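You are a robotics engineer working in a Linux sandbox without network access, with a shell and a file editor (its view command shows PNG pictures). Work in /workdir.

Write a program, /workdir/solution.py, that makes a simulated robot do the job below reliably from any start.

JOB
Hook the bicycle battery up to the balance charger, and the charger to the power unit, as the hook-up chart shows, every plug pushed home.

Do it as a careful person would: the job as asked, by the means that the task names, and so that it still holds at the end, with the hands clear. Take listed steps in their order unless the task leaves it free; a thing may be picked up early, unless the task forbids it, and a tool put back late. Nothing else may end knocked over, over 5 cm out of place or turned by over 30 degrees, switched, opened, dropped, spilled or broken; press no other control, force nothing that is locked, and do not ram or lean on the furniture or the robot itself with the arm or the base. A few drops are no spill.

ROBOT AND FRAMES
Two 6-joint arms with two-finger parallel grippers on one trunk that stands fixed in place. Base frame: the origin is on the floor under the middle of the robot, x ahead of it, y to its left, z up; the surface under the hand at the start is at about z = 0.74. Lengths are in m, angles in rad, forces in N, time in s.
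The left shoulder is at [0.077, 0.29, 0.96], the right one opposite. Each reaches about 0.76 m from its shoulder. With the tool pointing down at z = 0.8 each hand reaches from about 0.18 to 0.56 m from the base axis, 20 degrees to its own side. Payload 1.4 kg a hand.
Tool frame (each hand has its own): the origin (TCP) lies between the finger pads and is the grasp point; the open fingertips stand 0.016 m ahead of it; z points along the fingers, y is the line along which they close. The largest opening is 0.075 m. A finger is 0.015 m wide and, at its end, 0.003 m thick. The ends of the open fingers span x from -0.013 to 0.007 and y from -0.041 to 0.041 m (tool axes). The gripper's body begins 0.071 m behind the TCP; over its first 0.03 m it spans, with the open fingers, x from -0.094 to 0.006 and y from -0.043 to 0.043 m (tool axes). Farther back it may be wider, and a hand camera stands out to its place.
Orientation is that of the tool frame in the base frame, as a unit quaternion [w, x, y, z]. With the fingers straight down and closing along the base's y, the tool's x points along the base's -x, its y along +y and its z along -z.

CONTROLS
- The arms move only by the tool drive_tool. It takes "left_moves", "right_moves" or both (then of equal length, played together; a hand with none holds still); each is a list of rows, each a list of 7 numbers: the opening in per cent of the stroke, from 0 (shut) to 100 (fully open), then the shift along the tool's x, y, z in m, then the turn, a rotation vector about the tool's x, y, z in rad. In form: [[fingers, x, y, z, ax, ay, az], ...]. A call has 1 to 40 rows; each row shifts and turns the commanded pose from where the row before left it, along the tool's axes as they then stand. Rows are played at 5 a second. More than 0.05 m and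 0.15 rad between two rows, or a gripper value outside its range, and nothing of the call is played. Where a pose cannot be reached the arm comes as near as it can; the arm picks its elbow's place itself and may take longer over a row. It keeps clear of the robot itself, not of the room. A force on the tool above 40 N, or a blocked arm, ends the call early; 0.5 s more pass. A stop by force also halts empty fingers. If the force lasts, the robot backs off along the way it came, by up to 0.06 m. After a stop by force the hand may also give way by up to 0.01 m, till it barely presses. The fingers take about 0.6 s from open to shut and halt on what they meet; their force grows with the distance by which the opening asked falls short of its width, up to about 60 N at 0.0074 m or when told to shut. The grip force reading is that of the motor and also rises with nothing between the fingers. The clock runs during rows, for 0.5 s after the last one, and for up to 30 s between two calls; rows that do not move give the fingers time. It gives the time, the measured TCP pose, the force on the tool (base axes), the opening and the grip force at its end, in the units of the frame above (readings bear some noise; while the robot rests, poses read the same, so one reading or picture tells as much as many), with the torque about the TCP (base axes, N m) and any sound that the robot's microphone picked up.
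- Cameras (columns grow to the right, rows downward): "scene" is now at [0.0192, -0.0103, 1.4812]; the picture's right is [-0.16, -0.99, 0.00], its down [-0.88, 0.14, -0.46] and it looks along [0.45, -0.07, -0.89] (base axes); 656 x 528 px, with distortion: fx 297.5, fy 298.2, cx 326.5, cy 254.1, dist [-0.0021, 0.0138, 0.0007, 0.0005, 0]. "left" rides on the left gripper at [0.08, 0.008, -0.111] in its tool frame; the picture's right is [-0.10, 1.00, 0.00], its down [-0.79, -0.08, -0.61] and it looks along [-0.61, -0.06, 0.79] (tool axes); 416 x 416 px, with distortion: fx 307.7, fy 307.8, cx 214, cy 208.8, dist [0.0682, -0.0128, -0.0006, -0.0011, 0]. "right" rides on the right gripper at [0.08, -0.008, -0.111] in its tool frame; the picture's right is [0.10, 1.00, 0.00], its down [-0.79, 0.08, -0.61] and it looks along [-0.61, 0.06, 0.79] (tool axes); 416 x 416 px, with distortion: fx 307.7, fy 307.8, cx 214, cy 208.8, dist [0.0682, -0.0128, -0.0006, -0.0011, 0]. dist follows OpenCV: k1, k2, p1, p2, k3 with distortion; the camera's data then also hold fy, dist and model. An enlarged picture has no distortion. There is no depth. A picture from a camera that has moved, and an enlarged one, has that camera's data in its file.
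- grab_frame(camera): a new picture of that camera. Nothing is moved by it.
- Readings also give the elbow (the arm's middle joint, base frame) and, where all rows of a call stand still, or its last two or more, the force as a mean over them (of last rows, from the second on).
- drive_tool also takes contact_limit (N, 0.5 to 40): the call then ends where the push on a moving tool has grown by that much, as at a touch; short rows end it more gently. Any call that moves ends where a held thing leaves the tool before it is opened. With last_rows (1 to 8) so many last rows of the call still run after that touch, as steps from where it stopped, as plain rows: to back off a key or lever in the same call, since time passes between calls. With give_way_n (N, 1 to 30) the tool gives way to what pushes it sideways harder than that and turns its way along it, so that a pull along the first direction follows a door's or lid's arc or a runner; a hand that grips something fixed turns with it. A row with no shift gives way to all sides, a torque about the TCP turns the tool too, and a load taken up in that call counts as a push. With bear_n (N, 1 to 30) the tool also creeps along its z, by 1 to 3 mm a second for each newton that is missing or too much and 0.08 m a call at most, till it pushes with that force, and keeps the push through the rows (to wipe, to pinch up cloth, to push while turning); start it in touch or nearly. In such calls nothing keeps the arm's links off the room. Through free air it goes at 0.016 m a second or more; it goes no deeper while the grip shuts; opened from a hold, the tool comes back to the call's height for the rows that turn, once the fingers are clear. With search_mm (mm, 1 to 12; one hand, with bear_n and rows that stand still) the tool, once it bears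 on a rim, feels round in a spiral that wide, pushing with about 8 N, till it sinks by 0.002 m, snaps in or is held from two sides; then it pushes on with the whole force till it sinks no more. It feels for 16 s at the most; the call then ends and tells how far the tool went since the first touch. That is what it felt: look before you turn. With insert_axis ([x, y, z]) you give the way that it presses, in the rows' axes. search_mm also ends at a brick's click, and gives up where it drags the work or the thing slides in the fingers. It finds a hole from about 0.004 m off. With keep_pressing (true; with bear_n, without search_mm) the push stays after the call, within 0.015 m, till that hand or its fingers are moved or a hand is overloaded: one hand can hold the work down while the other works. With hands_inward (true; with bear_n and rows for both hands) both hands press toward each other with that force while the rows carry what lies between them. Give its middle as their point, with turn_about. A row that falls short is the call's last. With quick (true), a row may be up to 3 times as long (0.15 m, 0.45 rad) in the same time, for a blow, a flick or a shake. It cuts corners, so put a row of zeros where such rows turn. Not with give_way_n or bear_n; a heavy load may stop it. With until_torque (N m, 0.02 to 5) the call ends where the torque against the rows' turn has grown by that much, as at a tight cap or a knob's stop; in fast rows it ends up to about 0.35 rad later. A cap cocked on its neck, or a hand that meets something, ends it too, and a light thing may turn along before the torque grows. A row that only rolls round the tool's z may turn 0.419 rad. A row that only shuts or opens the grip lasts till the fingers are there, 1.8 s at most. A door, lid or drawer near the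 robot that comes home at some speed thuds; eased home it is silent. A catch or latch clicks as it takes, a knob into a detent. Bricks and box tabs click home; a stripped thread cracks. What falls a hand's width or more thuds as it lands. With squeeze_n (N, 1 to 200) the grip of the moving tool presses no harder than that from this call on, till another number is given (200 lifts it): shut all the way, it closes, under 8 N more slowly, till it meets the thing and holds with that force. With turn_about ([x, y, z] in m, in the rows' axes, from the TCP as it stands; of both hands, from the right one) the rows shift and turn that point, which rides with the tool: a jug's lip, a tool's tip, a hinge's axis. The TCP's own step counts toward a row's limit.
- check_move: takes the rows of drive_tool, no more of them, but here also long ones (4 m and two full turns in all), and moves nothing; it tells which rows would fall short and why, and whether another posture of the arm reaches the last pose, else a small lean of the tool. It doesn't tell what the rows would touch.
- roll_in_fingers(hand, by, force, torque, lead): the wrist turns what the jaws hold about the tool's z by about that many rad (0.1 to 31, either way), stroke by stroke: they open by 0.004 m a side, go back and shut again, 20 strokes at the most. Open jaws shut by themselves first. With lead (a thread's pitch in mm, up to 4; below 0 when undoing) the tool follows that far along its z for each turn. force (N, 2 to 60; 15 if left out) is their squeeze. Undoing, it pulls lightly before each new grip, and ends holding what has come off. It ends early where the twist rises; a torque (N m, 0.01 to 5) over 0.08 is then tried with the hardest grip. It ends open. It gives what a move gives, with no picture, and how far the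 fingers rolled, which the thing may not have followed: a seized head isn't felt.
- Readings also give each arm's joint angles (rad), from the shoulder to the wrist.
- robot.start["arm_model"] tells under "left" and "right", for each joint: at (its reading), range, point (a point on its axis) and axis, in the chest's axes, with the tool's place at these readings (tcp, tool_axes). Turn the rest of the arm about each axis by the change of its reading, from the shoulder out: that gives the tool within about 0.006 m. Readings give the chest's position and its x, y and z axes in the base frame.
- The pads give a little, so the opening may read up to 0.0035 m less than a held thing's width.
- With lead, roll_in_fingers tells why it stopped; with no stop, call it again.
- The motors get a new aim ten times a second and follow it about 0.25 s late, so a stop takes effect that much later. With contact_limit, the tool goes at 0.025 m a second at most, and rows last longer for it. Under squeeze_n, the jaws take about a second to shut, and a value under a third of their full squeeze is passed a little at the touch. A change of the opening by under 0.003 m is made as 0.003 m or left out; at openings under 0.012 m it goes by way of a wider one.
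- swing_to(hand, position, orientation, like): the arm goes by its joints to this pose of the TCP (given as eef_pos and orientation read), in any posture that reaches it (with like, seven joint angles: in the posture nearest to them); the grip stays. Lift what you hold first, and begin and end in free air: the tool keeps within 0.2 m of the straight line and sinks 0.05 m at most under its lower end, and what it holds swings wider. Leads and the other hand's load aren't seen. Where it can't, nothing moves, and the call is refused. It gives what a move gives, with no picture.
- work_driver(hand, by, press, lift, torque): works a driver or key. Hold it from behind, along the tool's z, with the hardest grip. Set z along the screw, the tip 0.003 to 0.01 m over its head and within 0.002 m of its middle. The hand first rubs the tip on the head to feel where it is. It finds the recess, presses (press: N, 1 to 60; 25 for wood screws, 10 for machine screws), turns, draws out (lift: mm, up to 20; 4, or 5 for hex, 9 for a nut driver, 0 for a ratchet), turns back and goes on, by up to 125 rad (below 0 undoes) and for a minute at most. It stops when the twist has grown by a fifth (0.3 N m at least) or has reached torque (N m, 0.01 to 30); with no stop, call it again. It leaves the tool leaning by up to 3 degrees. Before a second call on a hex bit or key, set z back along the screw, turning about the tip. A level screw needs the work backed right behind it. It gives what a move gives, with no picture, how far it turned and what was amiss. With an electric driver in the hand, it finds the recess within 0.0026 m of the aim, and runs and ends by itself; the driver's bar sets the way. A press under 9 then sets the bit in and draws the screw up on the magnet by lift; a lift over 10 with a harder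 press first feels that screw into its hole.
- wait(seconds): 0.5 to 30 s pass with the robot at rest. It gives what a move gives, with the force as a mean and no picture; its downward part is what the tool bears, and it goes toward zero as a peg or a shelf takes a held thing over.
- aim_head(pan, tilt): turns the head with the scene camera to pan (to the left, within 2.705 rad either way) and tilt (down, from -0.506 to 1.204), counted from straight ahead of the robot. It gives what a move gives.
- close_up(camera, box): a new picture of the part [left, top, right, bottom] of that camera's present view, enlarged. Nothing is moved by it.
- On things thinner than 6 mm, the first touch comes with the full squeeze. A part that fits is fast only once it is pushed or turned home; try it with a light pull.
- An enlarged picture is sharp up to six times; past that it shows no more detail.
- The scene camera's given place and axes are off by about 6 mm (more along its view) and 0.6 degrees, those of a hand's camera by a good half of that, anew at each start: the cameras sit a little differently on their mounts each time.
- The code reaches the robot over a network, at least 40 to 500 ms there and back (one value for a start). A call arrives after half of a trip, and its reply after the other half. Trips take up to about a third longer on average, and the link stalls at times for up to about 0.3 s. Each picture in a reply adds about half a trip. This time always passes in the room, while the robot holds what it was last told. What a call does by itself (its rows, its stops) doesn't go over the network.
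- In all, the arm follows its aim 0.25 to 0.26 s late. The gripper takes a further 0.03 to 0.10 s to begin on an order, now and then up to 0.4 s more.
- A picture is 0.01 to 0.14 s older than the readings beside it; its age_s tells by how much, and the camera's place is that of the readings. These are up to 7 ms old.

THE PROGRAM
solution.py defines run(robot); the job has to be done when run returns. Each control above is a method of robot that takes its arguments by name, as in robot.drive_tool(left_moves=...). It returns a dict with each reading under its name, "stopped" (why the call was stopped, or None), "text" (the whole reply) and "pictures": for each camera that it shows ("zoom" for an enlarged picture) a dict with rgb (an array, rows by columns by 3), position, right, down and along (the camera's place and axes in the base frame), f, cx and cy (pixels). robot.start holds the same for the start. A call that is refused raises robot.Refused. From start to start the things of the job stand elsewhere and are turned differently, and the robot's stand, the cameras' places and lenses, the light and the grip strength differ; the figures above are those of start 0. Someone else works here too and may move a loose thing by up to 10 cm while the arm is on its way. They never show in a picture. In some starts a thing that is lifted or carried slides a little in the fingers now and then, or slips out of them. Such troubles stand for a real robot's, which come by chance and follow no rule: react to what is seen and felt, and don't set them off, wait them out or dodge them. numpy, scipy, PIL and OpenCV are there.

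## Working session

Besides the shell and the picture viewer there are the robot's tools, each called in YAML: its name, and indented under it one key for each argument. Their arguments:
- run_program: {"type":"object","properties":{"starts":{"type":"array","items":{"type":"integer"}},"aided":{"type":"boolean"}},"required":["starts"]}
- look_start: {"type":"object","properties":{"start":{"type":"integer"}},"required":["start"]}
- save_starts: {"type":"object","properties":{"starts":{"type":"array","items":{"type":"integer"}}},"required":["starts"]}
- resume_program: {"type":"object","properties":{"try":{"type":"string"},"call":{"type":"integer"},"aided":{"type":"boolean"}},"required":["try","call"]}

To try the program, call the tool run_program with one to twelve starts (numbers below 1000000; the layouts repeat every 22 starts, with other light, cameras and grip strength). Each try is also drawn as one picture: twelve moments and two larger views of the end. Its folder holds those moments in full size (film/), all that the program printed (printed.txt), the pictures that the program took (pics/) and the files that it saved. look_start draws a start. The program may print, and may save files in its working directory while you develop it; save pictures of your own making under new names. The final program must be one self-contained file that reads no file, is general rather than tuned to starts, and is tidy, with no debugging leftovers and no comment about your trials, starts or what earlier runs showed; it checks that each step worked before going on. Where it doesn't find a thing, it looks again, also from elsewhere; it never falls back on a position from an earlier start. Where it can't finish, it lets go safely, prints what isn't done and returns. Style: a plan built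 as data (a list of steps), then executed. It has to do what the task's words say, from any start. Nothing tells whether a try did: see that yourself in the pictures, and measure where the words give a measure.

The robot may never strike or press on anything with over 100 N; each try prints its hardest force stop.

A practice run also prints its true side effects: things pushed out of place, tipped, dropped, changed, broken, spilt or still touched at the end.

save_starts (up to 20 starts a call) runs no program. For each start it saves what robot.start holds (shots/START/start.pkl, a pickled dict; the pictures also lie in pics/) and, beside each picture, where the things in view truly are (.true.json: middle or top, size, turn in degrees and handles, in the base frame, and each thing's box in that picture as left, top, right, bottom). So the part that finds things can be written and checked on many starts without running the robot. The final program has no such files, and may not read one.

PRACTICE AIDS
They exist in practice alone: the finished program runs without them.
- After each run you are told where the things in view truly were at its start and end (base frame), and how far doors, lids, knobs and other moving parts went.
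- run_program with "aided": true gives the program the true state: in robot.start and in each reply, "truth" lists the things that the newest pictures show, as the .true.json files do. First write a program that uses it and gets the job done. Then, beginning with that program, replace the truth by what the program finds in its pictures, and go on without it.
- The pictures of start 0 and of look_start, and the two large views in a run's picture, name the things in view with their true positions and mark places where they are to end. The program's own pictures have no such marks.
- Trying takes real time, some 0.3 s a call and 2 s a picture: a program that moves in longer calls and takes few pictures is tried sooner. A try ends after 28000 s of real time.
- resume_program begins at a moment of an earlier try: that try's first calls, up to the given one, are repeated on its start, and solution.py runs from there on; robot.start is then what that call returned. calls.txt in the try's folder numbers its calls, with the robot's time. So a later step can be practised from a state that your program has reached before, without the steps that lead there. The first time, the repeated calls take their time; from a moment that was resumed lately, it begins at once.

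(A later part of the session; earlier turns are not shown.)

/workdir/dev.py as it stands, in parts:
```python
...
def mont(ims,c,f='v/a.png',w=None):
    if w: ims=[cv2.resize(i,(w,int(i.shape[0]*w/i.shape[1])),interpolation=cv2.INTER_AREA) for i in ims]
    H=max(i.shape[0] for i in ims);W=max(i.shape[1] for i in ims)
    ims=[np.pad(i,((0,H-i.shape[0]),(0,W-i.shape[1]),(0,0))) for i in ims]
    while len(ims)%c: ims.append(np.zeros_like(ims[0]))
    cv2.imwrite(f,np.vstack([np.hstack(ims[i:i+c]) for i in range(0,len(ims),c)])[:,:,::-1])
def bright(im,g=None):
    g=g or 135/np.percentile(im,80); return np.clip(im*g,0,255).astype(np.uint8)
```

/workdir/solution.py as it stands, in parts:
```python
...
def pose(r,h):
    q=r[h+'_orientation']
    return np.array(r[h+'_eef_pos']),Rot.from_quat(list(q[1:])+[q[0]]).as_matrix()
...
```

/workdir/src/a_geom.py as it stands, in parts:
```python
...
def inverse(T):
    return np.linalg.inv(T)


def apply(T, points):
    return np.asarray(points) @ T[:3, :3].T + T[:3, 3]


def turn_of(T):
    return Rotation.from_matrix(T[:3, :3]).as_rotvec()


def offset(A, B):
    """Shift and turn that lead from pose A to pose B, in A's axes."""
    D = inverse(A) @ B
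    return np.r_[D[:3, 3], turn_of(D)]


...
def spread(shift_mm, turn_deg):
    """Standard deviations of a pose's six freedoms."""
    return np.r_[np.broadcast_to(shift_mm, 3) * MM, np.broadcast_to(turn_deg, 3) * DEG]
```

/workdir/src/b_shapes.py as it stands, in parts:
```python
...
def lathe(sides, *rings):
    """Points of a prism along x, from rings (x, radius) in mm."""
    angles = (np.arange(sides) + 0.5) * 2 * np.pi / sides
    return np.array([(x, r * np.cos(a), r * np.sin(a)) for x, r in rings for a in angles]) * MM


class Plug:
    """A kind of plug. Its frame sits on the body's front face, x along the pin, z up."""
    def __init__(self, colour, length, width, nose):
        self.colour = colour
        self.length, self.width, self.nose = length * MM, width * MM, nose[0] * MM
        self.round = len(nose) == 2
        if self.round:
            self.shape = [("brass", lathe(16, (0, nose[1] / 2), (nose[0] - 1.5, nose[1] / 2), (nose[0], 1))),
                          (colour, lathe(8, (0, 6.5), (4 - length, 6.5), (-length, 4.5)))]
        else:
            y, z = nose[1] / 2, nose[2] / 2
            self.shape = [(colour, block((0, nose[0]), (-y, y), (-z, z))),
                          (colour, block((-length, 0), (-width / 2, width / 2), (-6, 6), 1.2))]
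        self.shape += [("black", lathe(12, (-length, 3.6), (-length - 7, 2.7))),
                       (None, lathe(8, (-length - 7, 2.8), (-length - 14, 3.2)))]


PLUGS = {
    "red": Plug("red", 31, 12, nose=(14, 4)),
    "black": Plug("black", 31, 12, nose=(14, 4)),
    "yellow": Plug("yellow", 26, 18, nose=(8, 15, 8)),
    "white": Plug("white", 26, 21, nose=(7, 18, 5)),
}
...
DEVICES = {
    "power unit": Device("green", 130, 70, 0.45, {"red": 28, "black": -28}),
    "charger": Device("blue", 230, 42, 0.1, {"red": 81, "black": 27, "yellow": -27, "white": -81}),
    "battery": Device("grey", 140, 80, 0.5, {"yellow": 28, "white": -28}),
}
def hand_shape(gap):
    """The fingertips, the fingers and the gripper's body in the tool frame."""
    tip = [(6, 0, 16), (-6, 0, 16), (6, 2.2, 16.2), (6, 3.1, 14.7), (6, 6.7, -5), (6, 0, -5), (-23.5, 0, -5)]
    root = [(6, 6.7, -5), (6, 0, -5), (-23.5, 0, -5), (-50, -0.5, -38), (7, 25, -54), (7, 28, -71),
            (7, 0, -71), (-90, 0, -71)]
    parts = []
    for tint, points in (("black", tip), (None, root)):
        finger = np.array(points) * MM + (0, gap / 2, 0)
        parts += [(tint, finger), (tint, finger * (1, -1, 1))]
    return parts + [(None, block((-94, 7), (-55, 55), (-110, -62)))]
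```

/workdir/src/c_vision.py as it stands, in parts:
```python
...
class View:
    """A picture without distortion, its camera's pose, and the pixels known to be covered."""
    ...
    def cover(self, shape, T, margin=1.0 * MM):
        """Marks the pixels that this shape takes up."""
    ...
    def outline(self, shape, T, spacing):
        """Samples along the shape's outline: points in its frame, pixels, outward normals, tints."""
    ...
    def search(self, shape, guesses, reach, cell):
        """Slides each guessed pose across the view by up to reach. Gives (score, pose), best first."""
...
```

```bash
cd /workdir && cat solution.py && cat t1.py && cat dev.py && cat cam.py
```

```text
import numpy as np, pickle
from scipy.spatial.transform import Rotation as Rot
np.set_printoptions(precision=2,suppress=True,linewidth=200)
def rv(v): return Rot.from_rotvec(v).as_matrix()
DOWN=np.diag([-1.,1,-1])
def tool_R(yaw,tilt): return rv([0,0,np.radians(yaw)])@rv([0,-np.radians(tilt),0])@DOWN
def pose(r,h):
    q=r[h+'_orientation']
    return np.array(r[h+'_eef_pos']),Rot.from_quat(list(q[1:])+[q[0]]).as_matrix()
def rows(p0,R0,p1,R1,n,g=100):
    v=Rot.from_matrix(R0.T@R1).as_rotvec()/n
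    out=[];R=R0
    for i in range(n):
        out.append([g]+list(R.T@(p1-p0)/n)+list(v)); R=R@rv(v)
    return [[float(v) for v in r] for r in out]
class Kin:
    def __init__(s,m,chest=(0,0,.96)):
        s.at=np.array(m['at']);s.rng=np.array(m['range']);s.pt=np.array(m['point'])+chest;s.ax=np.array(m['axis']);s.tcp=np.array(m['tcp'])+chest;s.R=np.array(m['tool_axes']).T
    def fk(s,q):
        R=np.eye(3);t=np.zeros(3);A=[];P=[]
        for i in range(7):
            a=R@s.ax[i];p=R@s.pt[i]+t;A.append(a);P.append(p)
            Q=rv(a*(q[i]-s.at[i]));R=Q@R;t=Q@(t-p)+p
        p=R@s.tcp+t
        A=np.array(A);P=np.array(P)
        return p,R@s.R,np.vstack([np.cross(A,p-P).T,A.T]),P
    def ik(s,p,R,q=None):
        q=s.at.copy() if q is None else np.array(q,float)
        for i in range(80):
            a,B,J,_=s.fk(q);e=np.r_[p-a,.3*Rot.from_matrix(R@B.T).as_rotvec()];J=J*np.array([1,1,1,.3,.3,.3])[:,None]
            if np.linalg.norm(e)<1e-5:break
            d=J.T@np.linalg.solve(J@J.T+1e-4*np.eye(6),e);d*=min(1,.3/max(abs(d).max(),1e-9));q=np.clip(q+d,*s.rng.T)
        return q,np.linalg.norm(e)
class X:
    def __init__(s,robot):
        s.robot=robot;s.r=robot.start;s.cmd={h:pose(s.r,h) for h in ('left','right')};s.log=[]
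        s.kin={h:Kin(robot.start['arm_model'][h]) for h in s.cmd}
        s.log.append(('start',{k:v for k,v in s.r.items() if k!='pictures'}))
    def go(s,h,p,R,n=10,g=100,tag='',**k):
        p=np.array(p,float)
        r=s.robot.drive_tool(**{h+'_moves':rows(*s.cmd[h],p,R,n,g)},**k); s.cmd[h]=(p,R); s.r=r
        s.log.append(('go',h,p,R,r,tag))
        if r['stopped']: print(r['stopped'])
    def pic(s,c,box=None,tag=''):
        r=s.robot.grab_frame(camera=c) if box is None else s.robot.close_up(camera=c,box=[int(b) for b in box])
        p=list(r['pictures'].values())[0]
        s.log.append(('pic',c,p,s.r,r.get('truth'),tag)); return p
    def save(s): pickle.dump(s.log,open('log.pkl','wb'))
def run(robot):
    x=X(robot)
    rng=np.random.default_rng(int(robot.start['pictures']['scene']['f']*10))
    for h,sg in (('left',1),('right',-1)): x.go(h,[.2,sg*.48,.98],DOWN,12,100)
    x.r=robot.aim_head(pan=0.05,tilt=1.0)
    p=x.pic('scene',tag='scene')
    def pr(P):
        d=np.array(P)-p['position']; z=d@p['along']
        return p['cx']+p['f']*(d@p['right'])/z,p['cy']+p['f']*(d@p['down'])/z
    tr={}
    for y in (.25,.02,-.2):
        u,v=pr((.45,y,.75));w=p['f']*.27
        x.pic('scene',[u-w,v-w*.805,u+w,v+w*.805],tag='survey')
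        for t in x.log[-1][4]: tr[(t['name'],tuple(t.get('centre',[0])))]=t
    for t in robot.start['truth']: tr[(t['name'],tuple(t.get('centre',[0])))]=t
    tr=list(tr.values());x.log.append(('truth',tr))
    for h,sg in (('left',1),('right',-1)):
        x.go(h,[.36,sg*.25,.88],tool_R(0,20),12,100)
        for g in (100,35):
            x.go(h,[.36,sg*.25,.88],tool_R(0,20),4,g); x.pic(h,[110,130,320,340],tag=f'fing{g}')
        for t in tr:
            n=t['name']
            if n.endswith('plug') and (n.split()[0] in ('red','black'))==(h=='left'):
                R=tool_R(t['yaw']+90,35)
                P=np.array(t['centre'])+[0,0,.04]-rv([0,0,np.radians(t['yaw']+90)])@[.03,0,0]
                x.go(h,P+[0,0,.04],R,12,45); x.go(h,P,R,3,45)
                x.pic(h,[135,50,295,210],tag=('plug',t))
                x.go(h,P+[0,0,.04],R,2,45)
        for t in tr:
            n=t['name']
            ys={('left','green power unit'):[.03,-.027],('left','blue balance charger'):[.082,.027],('right','blue balance charger'):[-.027,-.082],('right','grey bicycle battery'):[.03,-.027]}.get((h,n),[])
            for y,(dx,dz) in zip(ys,((.075,.06),(.05,.04))):
                R=tool_R(t['yaw']+90,35)
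                P=np.array([*t['centre'][:2],.74])+rv([0,0,np.radians(t['yaw']+90)])@[-.05-dx,y,dz]
                x.go(h,P+[0,0,.04],R,12,22); x.go(h,P,R,3,22)
                x.pic(h,[50,20,380,350],tag=('dev',t))
                x.go(h,P+[0,0,.04],R,2,22)
        x.go(h,[.3,sg*.3,.9],tool_R(0,20),10,100)
        x.go(h,[.2,sg*.48,.98],DOWN,10,100)
    x.save()
from lib import *
import time
ims=[];ims2=[];ims3=[];DS=[]
for s in range(11):
    L=pickle.load(open(f'runs/007_start{s}/log.pkl','rb'));mount={}
    for e in L:
        if e[0]!='pic' or e[1]=='scene': continue
        h=e[1];gap=e[3][h+'_finger_gap'];W=toolT(e[3],h)
        if e[5] in('fing100','fing35'):
            v=mkview(e[2],MOUNT[h]);sh=hand_shape(gap)
            sc,T=v.search(sh,[pose(MOUNT[h][:3,2]*d) for d in np.arange(-.008,.009,.002)],.012,2)[0]
            q,T=v.fit(sh,T,pose(),spread(5,.3));mount[h]=inverse(T)@MOUNT[h]
            print(s,h,e[5],'%.2f %.2f'%(sc,q),offset(pose(),T)[:3]*1e3,offset(pose(),T)[3:]/DEG);DS.append(('fing',s,h,e[2],MOUNT[h],T,gap,q))
            if s<2: ims.append(overlay(v,[(sh,T,(0,255,0))]))
        else:
            v=mkview(e[2],W@mount[h]);v.cover(hand_shape(gap),W);t=e[5][1]
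            t0=time.time()
            if e[5][0]=='dev':
                sh=DEVICES[DN[t['name']]].shape;T0=true_dev(t)
                G=[v.camera@pose((0,0,d),(0,0,a*DEG))@inverse(v.camera)@T0 for d in (-.012,0,.012) for a in (-4,-2,0,2,4)]
                sc,T=v.search(sh,G,.03,4)[0]
                q,T=v.fit(sh,T,T0,spread(15,4),(10,8,6,4,3,2,1.5,1.5))
                ims2.append(overlay(v,[(sh,T,(0,255,0))],txt=f'{s} {sc:.2f} {q:.2f}'))
                Wt=T0@inverse(T)@W
                print(s,h,t['name'][:5],'%.2f %.2f'%(sc,q),'true-read',(Wt-W)[:3,3]*1e3,turn_of(Wt@inverse(W))/DEG)
            else:
                sh=PLUGS[t['name'].split()[0]].shape;T0=true_plug(t)
                G=[pose(v.camera[:3,2]*d)@T0@pose(turn=(0,0,a*DEG)) for d in (-.012,0,.012) for a in (-8,-4,0,4,8)]
                sc,T=v.search(sh,G,.03,4)[0]
                q,T=v.fit(sh,T,T0,spread(15,4))
                ims3.append(overlay(v,[(sh,T,(0,255,0))],txt=f'{s} {sc:.2f} {q:.2f}'))
            DS.append((e[5][0],s,h,e[2],v.camera,T,gap,q,t,W,e[3]))
mont(ims[:4]+ims2[:8],4);mont(ims3[:8]+ims3[16:24:2],4,'v/b.png')
pickle.dump(DS,open('ds1.pkl','wb'))
import pickle,cv2,numpy as np,sys,glob
from scipy.spatial.transform import Rotation as Rot
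np.set_printoptions(precision=2,suppress=True,linewidth=220)
def toolT(r,h):
    q=r[h+'_orientation'];T=np.eye(4);T[:3,:3]=Rot.from_quat(list(q[1:])+[q[0]]).as_matrix();T[:3,3]=r[h+'_eef_pos'];return T
def camT(p):
    T=np.eye(4);T[:3,:3]=Rot.from_matrix(np.array([p['right'],p['down'],p['along']]).T).as_matrix();T[:3,3]=p['position'];return T
def mont(ims,c,f='v/a.png',w=None):
    if w: ims=[cv2.resize(i,(w,int(i.shape[0]*w/i.shape[1])),interpolation=cv2.INTER_AREA) for i in ims]
    H=max(i.shape[0] for i in ims);W=max(i.shape[1] for i in ims)
    ims=[np.pad(i,((0,H-i.shape[0]),(0,W-i.shape[1]),(0,0))) for i in ims]
    while len(ims)%c: ims.append(np.zeros_like(ims[0]))
    cv2.imwrite(f,np.vstack([np.hstack(ims[i:i+c]) for i in range(0,len(ims),c)])[:,:,::-1])
def bright(im,g=None):
    g=g or 135/np.percentile(im,80); return np.clip(im*g,0,255).astype(np.uint8)
import json,cv2,numpy as np
from scipy.spatial.transform import Rotation as Rot
def rv(v): return Rot.from_rotvec(v).as_matrix()
def loadpic(f):
    p=json.load(open(f[:-4]+'.json')); p={k:(np.array(v) if isinstance(v,list) else v) for k,v in p.items()}
    p['rgb']=cv2.imread(f)[:,:,::-1].copy(); return p
def camT(p):
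    T=np.eye(4);T[:3,:3]=Rot.from_matrix(np.array([p['right'],p['down'],p['along']]).T).as_matrix();T[:3,3]=p['position'];return T
def proj(p,X,T=None):
    T=camT(p) if T is None else T
    c=(np.asarray(X)-T[:3,3])@T[:3,:3];x=c[...,0]/c[...,2];y=c[...,1]/c[...,2]
    if 'dist' in p:
        k1,k2,p1,p2,_=p['dist'];r=x*x+y*y;g=1+k1*r+k2*r*r
        x,y=x*g+2*p1*x*y+p2*(r+2*x*x),y*g+p1*(r+2*y*y)+2*p2*x*y
    return np.stack([p['cx']+p['f']*x,p['cy']+p.get('fy',p['f'])*y],-1)
def rect(p,o,a,b,na,nb,T=None):
    X=np.array(o)+np.arange(na)[None,:,None]*np.array(a)+np.arange(nb)[:,None,None]*np.array(b)
    uv=proj(p,X,T).astype(np.float32); return cv2.remap(p['rgb'],uv[...,0],uv[...,1],cv2.INTER_CUBIC)
```

View /workdir/start0/pics/000_scene.png

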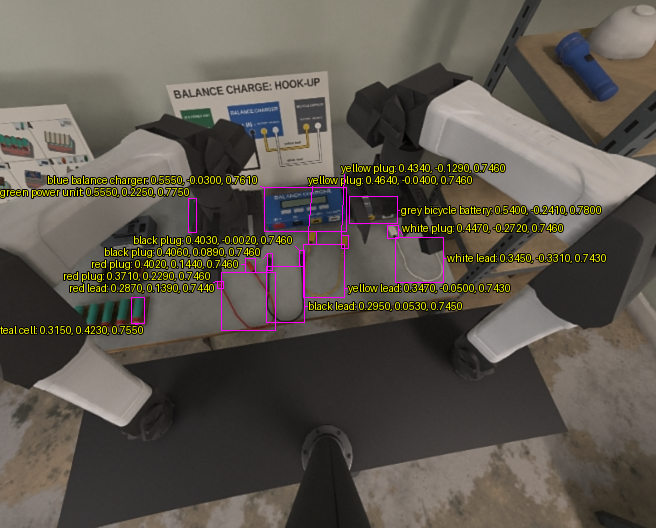

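```bash
cd /workdir && cat > /tmp/m.py <<'E'
import sys; sys.path.insert(0,'/workdir')
from lib import *
L=pickle.load(open('runs/007_start0/log.pkl','rb'))
ims=[bright(e[2]['rgb']) for e in L if e[0]=='pic' and e[5]=='survey']
print([i.shape for i in ims])
mont(ims,3,'v/a.png')
ims=[bright(e[2]['rgb']) for e in L if e[0]=='pic' and e[1]!='scene']
print([i.shape for i in ims])
mont(ims,5,'v/b.png',w=380)
for e in L:
    if e[0]=='go':
        print({k:v for k,v in e[4].items() if k not in('truth',)}); break
print(L[0][1]['arm_model'])
print(L[0][1].keys())
E
python3 /tmp/m.py; nproc; free -g
```

```text
[(527, 656, 3), (527, 656, 3), (527, 656, 3)]
[(416, 416, 3), (416, 416, 3), (416, 416, 3), (416, 416, 3), (416, 416, 3), (416, 416, 3), (416, 416, 3), (416, 416, 3), (416, 416, 3), (416, 416, 3), (416, 416, 3), (416, 416, 3), (416, 416, 3), (416, 416, 3), (416, 416, 3), (416, 416, 3), (416, 416, 3), (416, 416, 3), (416, 416, 3), (416, 416, 3)]
{'stopped': None, 'text': "time_s: 3.0\nleft_eef_pos: [0.1969, 0.4812, 0.9791]\nleft_orientation: [-0.004, -0.001, 1.0, 0.008]\nleft_ft_force: [0.5, 0.5, 1.0]\nleft_torque: [-0.02, 0.01, -0.03]\nleft_finger_gap: 0.0749\nleft_finger_force: 0.1\nleft_joint angles: [-0.777, -0.066, 0.0, 1.895, 1.307, 1.587, -0.775]\nleft_elbow: [0.062, 0.3017, 1.223]\nright_eef_pos: [0.2876, -0.1661, 1.0173]\nright_orientation: [-0.004, -0.001, 1.0, 0.005]\nright_ft_force: [-0.3, -0.1, 0.6]\nright_torque: [-0.01, -0.01, -0.01]\nright_finger_gap: 0.0749\nright_finger_force: 0.1\nright_joint angles: [0.452, 0.129, 0.0, 1.541, 1.475, 1.56, 0.45]\nright_elbow: [0.1082, -0.2758, 1.2219]\nleft joints allow a turn about the tool's z of: [1.222, -3.142]\nchest position: [0.0001, -0.0, 0.96]\nchest axes: [[1.0, 0.0, 0.0], [0.0, 1.0, 0.0], [0.0, 0.0, 1.0]]\nhead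 pan, tilt: [-0.157, 1.096]", 'time_s': 3.0, 'left_eef_pos': [0.1969, 0.4812, 0.9791], 'left_orientation': [-0.004, -0.001, 1.0, 0.008], 'left_ft_force': [0.5, 0.5, 1.0], 'left_torque': [-0.02, 0.01, -0.03], 'left_finger_gap': 0.0749, 'left_finger_force': 0.1, 'left_joint angles': [-0.777, -0.066, 0.0, 1.895, 1.307, 1.587, -0.775], 'left_elbow': [0.062, 0.3017, 1.223], 'right_eef_pos': [0.2876, -0.1661, 1.0173], 'right_orientation': [-0.004, -0.001, 1.0, 0.005], 'right_ft_force': [-0.3, -0.1, 0.6], 'right_torque': [-0.01, -0.01, -0.01], 'right_finger_gap': 0.0749, 'right_finger_force': 0.1, 'right_joint angles': [0.452, 0.129, 0.0, 1.541, 1.475, 1.56, 0.45], 'right_elbow': [0.1082, -0.2758, 1.2219], "left joints allow a turn about the tool's z of": [1.222, -3.142], 'chest position': [0.0001, -0.0, 0.96], 'chest axes': [[1.0, 0.0, 0.0], [0.0, 1.0, 0.0], [0.0, 0.0, 1.0]], 'head pan, tilt': [-0.157, 1.096], 'pictures': {}}
{'left': {'at': [0.5428, 0.27053, 0.0, 1.5495, 1.31249, 1.55963, 0.53878], 'range': [[-2.58309, 3.01942], [-1.53589, 2.05949], [0.0, 0.0], [0.03491, 3.05433], [-1.53589, 1.53589], [0.03491, 3.10669], [-2.05949, 2.05949]], 'point': [[0.06, 0.3, -0.0409], [0.0771, 0.2896, 0.0], [0.0771, 0.2896, 0.0], [0.1375, 0.2532, 0.2544], [0.3535, 0.1229, 0.2521], [0.3879, 0.1022, 0.1785], [0.3542, 0.1221, 0.1428]], 'axis': [[0.0, 0.0, -1.0], [0.5166, 0.8563, 0.0], [0.0, 0.0, 0.0], [0.5166, 0.8563, 0.0], [0.5166, 0.8563, 0.0], [0.8562, -0.5165, 0.0092], [-0.0021, 0.0143, 0.9999]], 'slides': [False, False, False, False, False, False, False], 'tcp': [0.3104, 0.1204, 0.0118], 'tool_axes': [[-1.0, 0.0041, -0.0022], [0.0041, 0.9999, -0.0143], [0.0021, -0.0143, -0.9999]]}, 'right': {'at': [0.45221, 0.12846, 0.0, 1.5413, 1.4755, 1.55998, 0.45029], 'range': [[-2.58309, 3.01942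], [-1.53589, 2.05949], [0.0, 0.0], [0.03491, 3.05433], [-1.53589, 1.53589], [0.03491, 3.10669], [-2.05949, 2.05949]], 'point': [[0.06, -0.3, -0.0409], [0.078, -0.2912, 0.0], [0.078, -0.2912, 0.0], [0.1084, -0.2765, 0.2618], [0.333, -0.1673, 0.2973], [0.3683, -0.1502, 0.2232], [0.3325, -0.1672, 0.188]], 'axis': [[0.0, 0.0, 1.0], [-0.437, 0.8995, 0.0], [0.0, 0.0, 0.0], [-0.437, 0.8995, 0.0], [-0.437, 0.8995, 0.0], [-0.8995, -0.437, 0.0037], [-0.008, 0.0081, -0.9999]], 'slides': [False, False, False, False, False, False, False], 'tcp': [0.2875, -0.1662, 0.0574], 'tool_axes': [[-1.0, -0.002, 0.008], [-0.002, 1.0, 0.0081], [-0.008, 0.0081, -0.9999]]}}
dict_keys(['stopped', 'text', 'time_s', 'left_eef_pos', 'left_orientation', 'left_ft_force', 'left_torque', 'left_finger_gap', 'left_finger_force', 'left_joint angles', 'left_elbow', 'right_eef_pos', 'right_orientation', 'right_ft_force', 'right_torque', 'right_finger_gap', 'right_finger_force', 'right_joint angles', 'right_elbow', 'chest position', 'chest axes', 'head pan, tilt', 'truth', 'arm_model'])
2
               total        used        free      shared  buff/cache   available
Mem:               3           0           3           0           0           3
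Swap:              0           0           0
```

View /workdir/v/a.png

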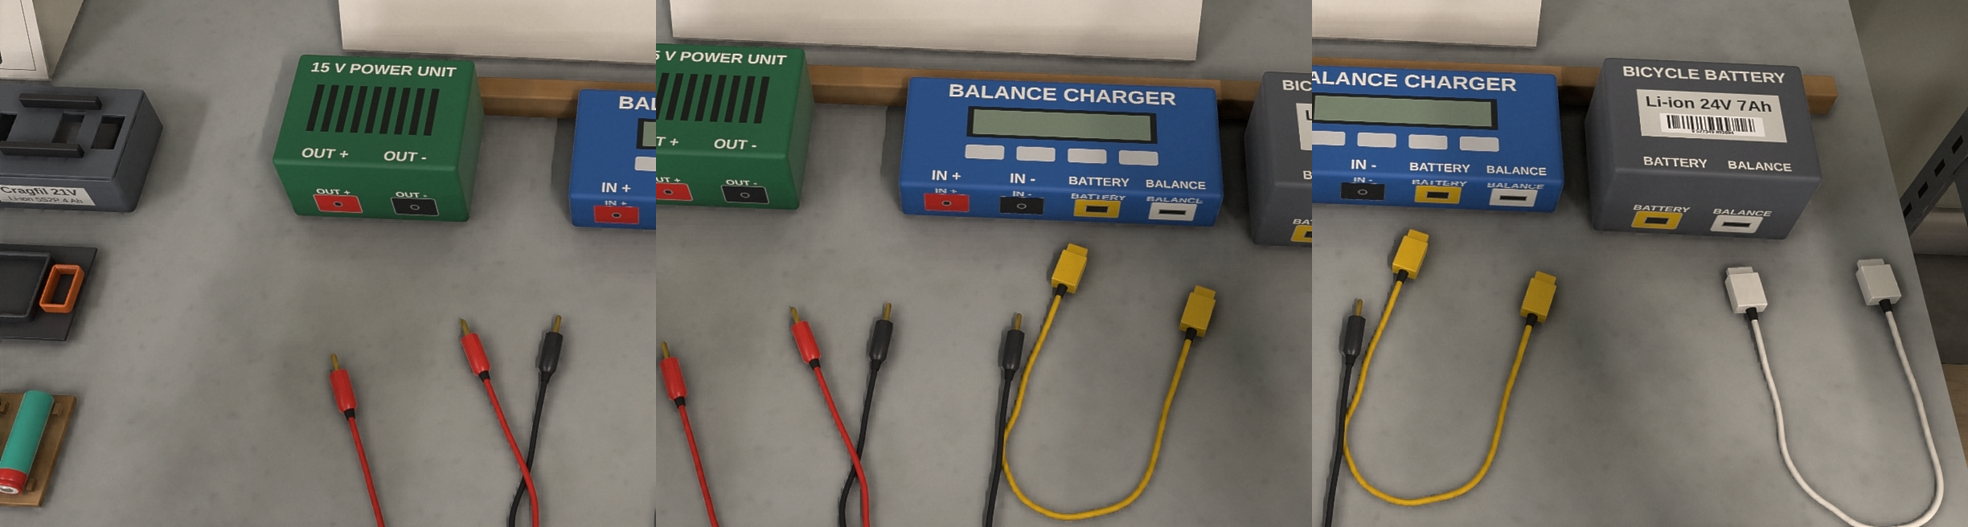

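View /workdir/v/b.png

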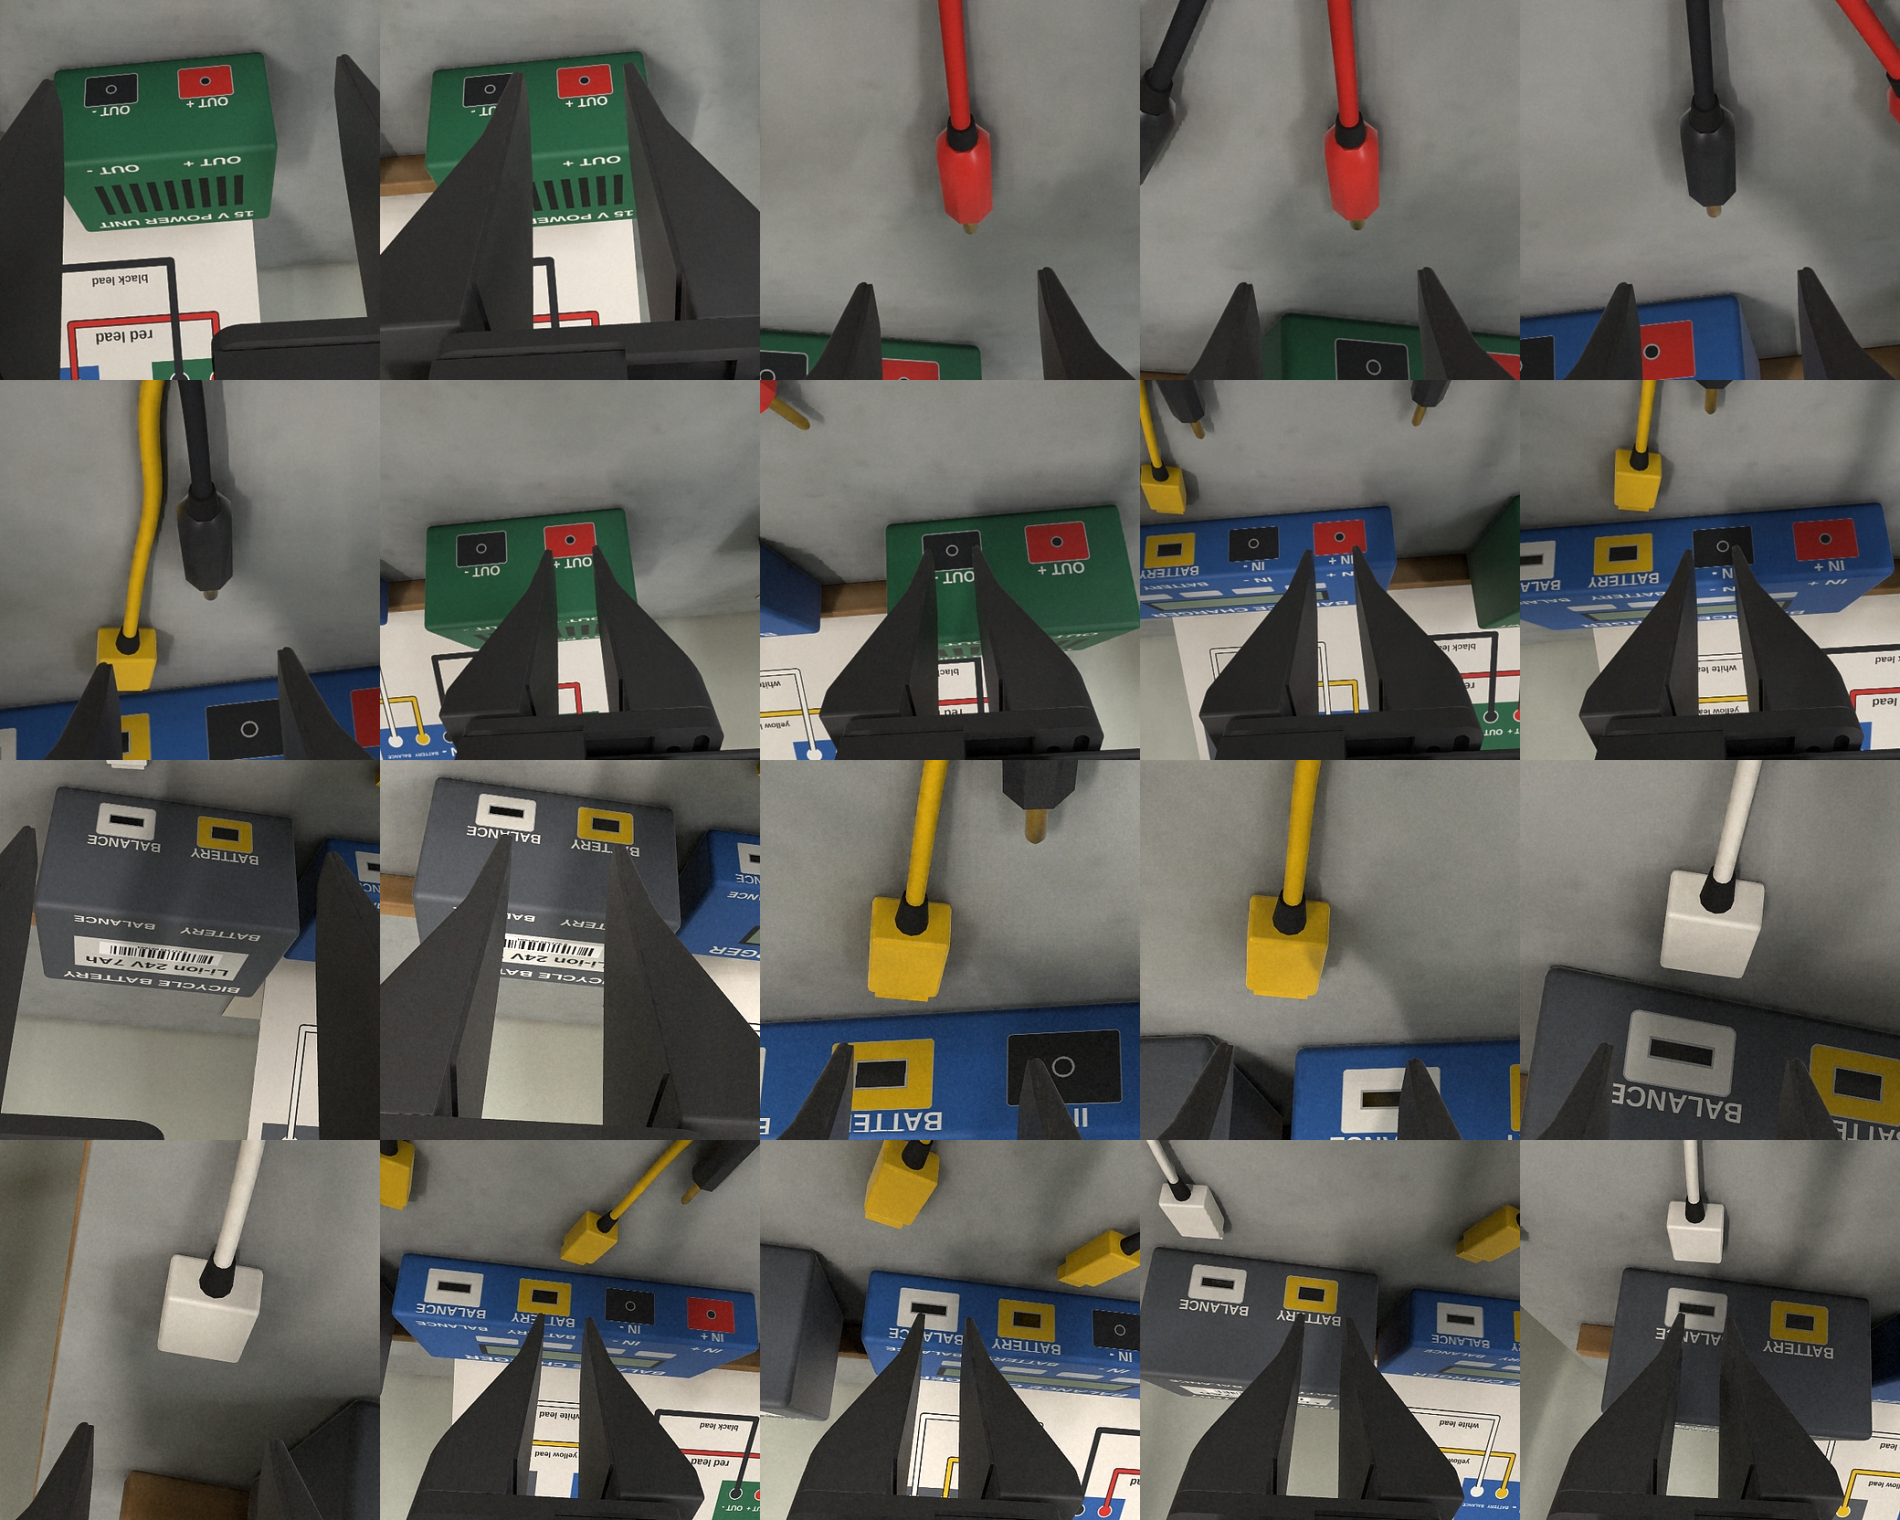

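```bash
cd /workdir && python3 - <<'E'
s=open('src/b_shapes.py').read()
s=s.replace('''(nose[0] - 1.5, nose[1] / 2), (nose[0], 1))),
                          (colour, lathe(8, (0, 6.5), (4 - length, 6.5), (-length, 4.5)))]''','''(nose[0] - 2, nose[1] / 2), (nose[0], 1))),
                          (colour, lathe(8, (0, 6.5), (3.3 - length, 6.5), (-length, 4.2)))]''')
s=s.replace("(-width / 2, width / 2), (-6, 6), 1.2))]","(-width / 2, width / 2), (-5.85, 5.85), 1.25))]")
s=s.replace("lathe(12, (-length, 3.6), (-length - 7, 2.7))","lathe(12, (-length, 3.7), (-length - 7, 2.9))")
s=s.replace('Plug("red", 31, 12, nose=(14, 4))','Plug("red", 30, 12, nose=(15, 3.9))').replace('Plug("black", 31, 12, nose=(14, 4))','Plug("black", 30, 12, nose=(15, 3.9))')
s=s.replace('26, 18, nose=(8, 15, 8)','26, 17.9, nose=(7.6, 14, 6.6)').replace('26, 21, nose=(7, 18, 5)','26, 21, nose=(6.5, 17, 3.9)')
s=s.replace("tip = [(6, 0, 16), (-6, 0, 16), (6, 2.2, 16.2), (6, 3.1, 14.7), (6, 6.7, -5), (6, 0, -5), (-23.5, 0, -5)]","tip = [(6, 0, 16), (-5, 0, 16), (6, 2.5, 17.1), (6, 3.2, 15.7), (6, 6.9, -5), (6, 0, -5), (-23.8, 0.3, -5)]")
s=s.replace("root = [(6, 6.7, -5), (6, 0, -5), (-23.5, 0, -5),","root = [(6, 6.9, -5), (6, 0, -5), (-23.8, 0, -5),")
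open('src/b_shapes.py','w').write(s)
E
cat > src/d_arm.py <<'E'


# ---------------------------------------------------------------- arms

STIFFNESS = np.array([80, 80, np.inf, 80, 10, 10, 10])          # of the joints, N m / rad
STICKING = np.array([4, 15, 0, 8, 11, 11, 8]) * 1e-3            # lead that a joint needs to move, rad
STROKE = 75 * MM


class Trouble(Exception):
    """A step did not work."""


def hand_pose(position, yaw, tilt):
    """Tool pose with the fingers down, tilted forward, and closing across the heading."""
    return pose(position, (0, 0, yaw)) @ pose(turn=(0, np.pi - tilt, 0))


class Arm:
    """Moves one arm, making up for the friction and softness of its joints."""

    def __init__(self, robot, side):
        self.robot, self.side = robot, side
        self.model = {key: np.array(value, float) for key, value in robot.start["arm_model"][side].items()}
        self.chest = np.array(robot.start["chest position"])
        self.leads = np.array([-STICKING, STICKING])
        self.read(robot.start)
        self.aim, self.opening = self.tool, self.gap

    def kinematics(self, joints):
        """The tool's pose and its Jacobian."""
        T, axes, points = pose(self.chest), [], []
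        for axis, point, angle in zip(self.model["axis"], self.model["point"], joints - self.model["at"]):
            axes.append(T[:3, :3] @ axis)
            points.append(apply(T, point))
            T = T @ pose(point, axis * angle) @ pose(-point)
        T = T @ pose(self.model["tcp"], Rotation.from_matrix(self.model["tool_axes"].T).as_rotvec())
        return T, np.vstack([np.cross(axes, T[:3, 3] - points).T, np.transpose(axes)])

    def joints_for(self, target):
        """Joint angles that come nearest to this pose, and how far they miss it."""
        joints, weights = self.joints, np.array([1, 1, 1, 0.3, 0.3, 0.3])
        for _ in range(40):
            T, J = self.kinematics(joints)
            miss = weights * np.r_[(target - T)[:3, 3], turn_of(target @ inverse(T))]
            if np.linalg.norm(miss) < 1e-5:
                break
            J = J * weights[:, None]
            step = J.T @ np.linalg.solve(J @ J.T + 1e-4 * np.eye(6), miss)
            joints = np.clip(joints + step / max(1, abs(step).max() / 0.3), *self.model["range"].T)
        return joints, np.linalg.norm(miss)

    def read(self, reply):
        self.reply, self.gap = reply, reply[self.side + "_finger_gap"]
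        joints = np.array(reply[self.side + "_joint angles"])
        T, J = self.kinematics(joints)
        self.joints = joints + np.linalg.pinv(J[:3]) @ (reply[self.side + "_eef_pos"] - T[:3, 3])
        self.tool = self.kinematics(self.joints)[0]

    def drive(self, aims, **options):
        """Plays one row for each aim. Gives why the robot stopped, if it did."""
        for first in range(0, len(aims), 40):
            path = [self.aim] + aims[first:first + 40]
            fingers = float(np.clip(100 * self.opening / STROKE, 0, 100))
            rows = [[fingers] + offset(a, b).tolist() for a, b in zip(path, path[1:])]
            self.read(self.robot.drive_tool(**{self.side + "_moves": rows}, **options))
            self.aim = self.tool if self.reply["stopped"] else path[-1]
            DBG.drive(self, path[-1], len(rows))  #dbg
            if self.reply["stopped"]:
                return self.reply["stopped"]
        return None

    def line(self, start, end, speed):
        """Aims along the straight way between two poses."""
        way = offset(start, end)
        count = int(max(np.linalg.norm(way[:3]), 0.3 * np.linalg.norm(way[3:])) / (0.2 * speed)) + 1
        return [start @ pose(way[:3] * i / count, way[3:] * i / count) for i in range(1, count + 1)]

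    def lead_for(self, change):
        """How far the aim has to run ahead of each joint for it to make this change."""
        return self.leads.mean(0) + np.clip(change / 5e-4, -1, 1) * (self.leads[1] - self.leads[0]) / 2

    def move(self, *targets, speed=0.15):
        """Goes through free air along straight lines."""
        aims, start = [self.aim], self.tool
        for target in targets:
            goal, miss = self.joints_for(target)
            if miss > 10 * MM:
                raise Trouble("the place is out of reach")
            before = self.joints_for(([start] + self.line(start, target, 0.15))[-2])[0]
            aims += self.line(aims[-1], self.kinematics(goal + self.lead_for(goal - before))[0], speed)
            start = target
        stopped = self.drive(aims[1:] + aims[-1:])
        if stopped:
            raise Trouble("the arm was stopped: " + stopped)

    def settle(self, target, tolerance=0.4 * MM, tries=5):
        """Creeps to a pose close by, learning how much each joint sticks."""
        goal = self.joints_for(target)[0]
        for _ in range(tries):
            if np.linalg.norm(offset(self.tool, target) * (1, 1, 1, 0.03, 0.03, 0.03)) < tolerance:
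                break
            change = goal - self.joints
            aim = goal + self.lead_for(change)
            path = self.line(self.aim, self.kinematics(aim)[0], 0.05)
            if self.drive(path + path[-1:]):
                break
            for leads, moved in zip(self.leads, (change < -5e-4, change > 5e-4)):
                leads[moved] = np.clip(aim - self.joints, -2 * STICKING, 2 * STICKING)[moved]
E
cat > dbg_head.py <<'E'
import pickle as _pk, numpy as _np, time as _time
_np.set_printoptions(precision=2,suppress=True,linewidth=220)
class _DBG:
    def __init__(s): s.log=[];s.lines=[];s.t=0;s.n=0;s.k=0
    def p(s,*a): s.lines.append('[%d %.0f] '%(s.n,s.t)+' '.join(('%.2f'%x if isinstance(x,(float,_np.floating)) else str(x)) for x in a))
    def drive(s,arm,aim,n):
        r=arm.reply;s.t=r['time_s']
        s.log.append(('drive',arm.side,aim,arm.tool,arm.joints,n,{k:v for k,v in r.items() if k not in('pictures',)}))
        extra=[l for l in r['text'].split('\n') if not l.startswith(('time_s','left_','right_','chest','head pan','left joints','right joints'))]
        if extra or r['stopped']: s.p('   TEXT',r['stopped'],extra)
    def rec(s,*a): s.log.append(a)
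    def show(s,v,items,txt=''):
        g=135/_np.percentile(v.rgb,80);im=_np.clip(v.rgb*g,0,255).astype(_np.uint8)
        im[v.covered>0]=(im[v.covered>0]*.8+(0,0,30)).astype(_np.uint8)
        for (shape,T),col in zip(items,[(0,255,0),(255,0,255),(0,255,255)]*9):
            _,px,n,t=v.outline(shape,T,4)
            for u,w in px.round().astype(int):
                if 0<=u<im.shape[1] and 0<=w<im.shape[0]: im[w,u]=col
        cv2.putText(im,'%d %s'%(s.n,txt),(3,14),0,.45,(255,255,0),1)
        s.log.append(('img',s.n,txt,cv2.imencode('.jpg',im[:,:,::-1],[1,92])[1]))
    def wrap(s,robot):
        class W:
            def __getattr__(w,k):
                f=getattr(robot,k)
                if k in('start','Refused'): return f
                def g(**a):
                    s.n+=1;r=f(**a)
                    if k in('close_up','grab_frame'):
                        s.truth=r.get('truth');s.log.append(('pic',s.n,a,{c:{x:y for x,y in p.items() if x!='rgb'} for c,p in r['pictures'].items()},s.truth))
                    return r
                return g
        return W()
    def save(s):
        _pk.dump(s.log,open('log.pkl','wb'));open('notes.txt','w').write('\n'.join(s.lines)+'\n')
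DBG=_DBG()
E
cat > dbg_tail.py <<'E'
_run=run
def run(robot):
    try: _run(DBG.wrap(robot))
    finally: DBG.save()
E
cat > build.sh <<'E'
#!/bin/bash
# ./build.sh dev [extra.py]  |  ./build.sh final
cd /workdir
if [ "$1" = final ]; then cat src/*.py | grep -v '#dbg' > solution.py
else cat dbg_head.py src/*.py $2 dbg_tail.py > solution.py; fi
python3 -m py_compile solution.py && wc -l solution.py
E
chmod +x build.sh
cat > e1.py <<'E'
MOUNT={'left':np.array([[-0.0972, -0.7867, -0.6097, 0.0803], [0.9953, -0.0769, -0.0595, 0.0078], [-0.0001, -0.6125, 0.7904, -0.1107], [0.0, 0.0, 0.0, 1.0]]),'right':np.array([[0.0974, -0.7867, -0.6096, 0.0803], [0.9952, 0.0772, 0.0594, -0.0078], [0.0003, -0.6125, 0.7905, -0.1103], [0.0, 0.0, 0.0, 1.0]])}
for _m in MOUNT.values(): _m[:3,:3]=Rotation.from_matrix(_m[:3,:3]).as_matrix()
def true_dev(t): return pose((*t['centre'][:2],.74),(0,0,np.radians(t['yaw']+90)))@pose((-.05,0,0))
def run(robot):
    arms={h:Arm(robot,h) for h in('left','right')}
    for h,sg in (('left',1),('right',-1)): arms[h].move(hand_pose((.2,sg*.31,.95),0,20*DEG))
    robot.aim_head(pan=.05,tilt=1.0)
    tr=robot.grab_frame(camera='scene')['truth']
    D=true_dev([t for t in tr if 'charger' in t['name']][0]);sh=DEVICES['charger'].shape
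    a=arms['left'];a.opening=.02
    H=D@hand_pose((-.06,.027,.06),0,30*DEG)
    a.move(pose((0,0,.05))@H,H)
    rng=np.random.default_rng(0);T=None
    for i in range(30):
        tg=pose(rng.normal(0,.002 if i<20 else .0007,3))@H
        o=[]
        for k in range(4):
            a.settle(tg,tries=1,tolerance=.0002);o.append((a.tool-tg)[:3,3]*1e3)
        p=robot.close_up(camera='left',box=[90,40,340,290])['pictures']['zoom']
        v=View(p['rgb'],p['f'],(p['cx'],p['cy']),a.tool@MOUNT['left']);v.cover(hand_shape(a.gap),a.tool,.005)
        if T is None:
            G=[v.camera@pose((0,0,d),(0,0,b*DEG))@inverse(v.camera)@D for d in (-.012,0,.012) for b in (-4,-2,0,2,4)]
            T=v.search(sh,G,.03,4)[0][1]
        q,T=v.fit(sh,T,D,spread(15,4),(10,8,6,4,3,2,1.5,1.5))
        DBG.p(*o,'|',q,offset(D,T)*np.r_[[1e3]*3,[57.3]*3])
        DBG.rec('fit',T,a.tool,a.joints,a.leads.copy())
    DBG.p(a.leads*1e3)
E
./build.sh dev e1.py
```

```text
461 solution.py
```

run_program:
  starts: [0,1]
  aided: true

```text
start 0: the program crashed; ended at 5 s after 4 calls; force stops 0; side effects: none; picture: runs/008_start0/film.png
truly, at the start (base frame, m): red lead middle [0.287, 0.139, 0.744]; red plug middle [0.371, 0.229, 0.746], turned -66.0 degrees; red plug middle [0.402, 0.144, 0.746], turned -64.0 degrees; black lead middle [0.295, 0.053, 0.745]; black plug middle [0.406, 0.089, 0.746], turned -96.0 degrees; black plug middle [0.403, -0.002, 0.746], turned -97.0 degrees; yellow lead middle [0.347, -0.05, 0.743]; yellow plug middle [0.464, -0.04, 0.746], turned -109.0 degrees; yellow plug middle [0.434, -0.129, 0.746], turned -109.0 degrees; white lead middle [0.345, -0.331, 0.743]; white plug middle [0.447, -0.272, 0.746], turned -83.0 degrees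; white plug middle [0.457, -0.365, 0.746], turned -83.0 degrees; green power unit middle [0.555, 0.225, 0.775], turned -90.0 degrees; blue balance charger middle [0.555, -0.03, 0.761], turned -90.0 degrees; grey bicycle battery middle [0.54, -0.241, 0.78], turned -91.0 degrees; teal cell middle [0.315, 0.423, 0.755], turned -90.0 degrees
truly, at the end (base frame, m): red lead middle [0.287, 0.139, 0.744]; red plug middle [0.371, 0.229, 0.746], turned -66.0 degrees; red plug middle [0.402, 0.144, 0.746], turned -64.0 degrees; black lead middle [0.295, 0.053, 0.745]; black plug middle [0.406, 0.089, 0.746], turned -96.0 degrees; black plug middle [0.403, -0.002, 0.746], turned -97.0 degrees; yellow lead middle [0.347, -0.05, 0.743]; yellow plug middle [0.464, -0.04, 0.746], turned -109.0 degrees; yellow plug middle [0.434, -0.129, 0.746], turned -109.0 degrees; white lead middle [0.345, -0.331, 0.743]; white plug middle [0.447, -0.272, 0.746], turned -83.0 degrees; white plug middle [0.457, -0.365, 0.746], turned -83.0 degrees; cell rest middle [0.315, 0.495, 0.745], turned -90.0 degrees; black cell cover middle [0.43, 0.48, 0.749], turned -90.0 degrees; teal cell middle [0.315, 0.567, 0.755], turned -90.0 degrees; grey bicycle battery middle [0.54, -0.241, 0.78], turned -91.0 degrees
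Traceback (most recent call last):
  File "solution.py", line 460, in run
    try: _run(DBG.wrap(robot))
         ~~~~^^^^^^^^^^^^^^^^^
  File "solution.py", line 439, in run
    D=true_dev([t for t in tr if 'charger' in t['name']][0]);sh=DEVICES['charger'].shape
               ~~~~~~~~~~~~~~~~~~~~~~~~~~~~~~~~~~~~~~~~~^^^
IndexError: list index out of range

start 1: the program crashed; ended at 6 s after 4 calls; force stops 0; side effects: none; picture: runs/008_start1/film.png
truly, at the start (base frame, m): red lead middle [0.305, 0.249, 0.743]; red plug middle [0.419, 0.285, 0.746], turned -96.0 degrees; red plug middle [0.409, 0.191, 0.746], turned -96.0 degrees; black lead middle [0.297, 0.068, 0.743]; black plug middle [0.407, 0.117, 0.746], turned -89.0 degrees; black plug middle [0.408, 0.023, 0.746], turned -89.0 degrees; yellow lead middle [0.274, -0.084, 0.743]; yellow plug middle [0.382, -0.038, 0.746], turned -91.0 degrees; yellow plug middle [0.381, -0.132, 0.746], turned -91.0 degrees; white lead middle [0.347, -0.252, 0.743]; white plug middle [0.451, -0.199, 0.746], turned -87.0 degrees; white plug middle [0.456, -0.293, 0.746], turned -87.0 degrees; green power unit middle [0.555, 0.225, 0.775], turned -90.0 degrees; blue balance charger middle [0.544, -0.018, 0.761], turned -89.0 degrees; grey bicycle battery middle [0.554, -0.233, 0.78], turned -88.0 degrees; teal cell middle [0.315, 0.423, 0.755], turned -90.0 degrees
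truly, at the end (base frame, m): red lead middle [0.305, 0.249, 0.743]; red plug middle [0.419, 0.285, 0.746], turned -96.0 degrees; red plug middle [0.409, 0.191, 0.746], turned -96.0 degrees; black lead middle [0.297, 0.068, 0.743]; black plug middle [0.407, 0.117, 0.746], turned -89.0 degrees; black plug middle [0.408, 0.023, 0.746], turned -89.0 degrees; yellow lead middle [0.274, -0.084, 0.743]; yellow plug middle [0.382, -0.038, 0.746], turned -91.0 degrees; yellow plug middle [0.381, -0.132, 0.746], turned -91.0 degrees; white lead middle [0.347, -0.252, 0.743]; white plug middle [0.451, -0.199, 0.746], turned -87.0 degrees; white plug middle [0.456, -0.293, 0.746], turned -87.0 degrees; cell rest middle [0.315, 0.495, 0.745], turned -90.0 degrees; teal cell middle [0.315, 0.531, 0.755], turned -90.0 degrees; teal cell middle [0.315, 0.567, 0.755], turned -90.0 degrees; black cell cover middle [0.43, 0.48, 0.749], turned -90.0 degrees
Traceback (most recent call last):
  File "solution.py", line 460, in run
    try: _run(DBG.wrap(robot))
         ~~~~^^^^^^^^^^^^^^^^^
  File "solution.py", line 439, in run
    D=true_dev([t for t in tr if 'charger' in t['name']][0]);sh=DEVICES['charger'].shape
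               ~~~~~~~~~~~~~~~~~~~~~~~~~~~~~~~~~~~~~~~~~^^^
IndexError: list index out of range
```

```bash
cd /workdir && ls runs/008_start0/pics runs/008_start0; cat runs/008_start0/calls.txt | cut -c1-300; cp runs/008_start0/pics/004_scene.png v/a.png
```

```text
runs/008_start0:
calls.txt
film
film.png
log.pkl
notes.txt
pics
printed.txt
solution.py

runs/008_start0/pics:
000_left.json
000_left.png
000_right.json
000_right.png
000_scene.json
000_scene.png
005_scene.json
005_scene.png
1 2.2 s drive_tool
2 4.1 s drive_tool
3 5.3 s aim_head
4 5.4 s grab_framecp: cannot stat 'runs/008_start0/pics/004_scene.png': No such file or directory
```

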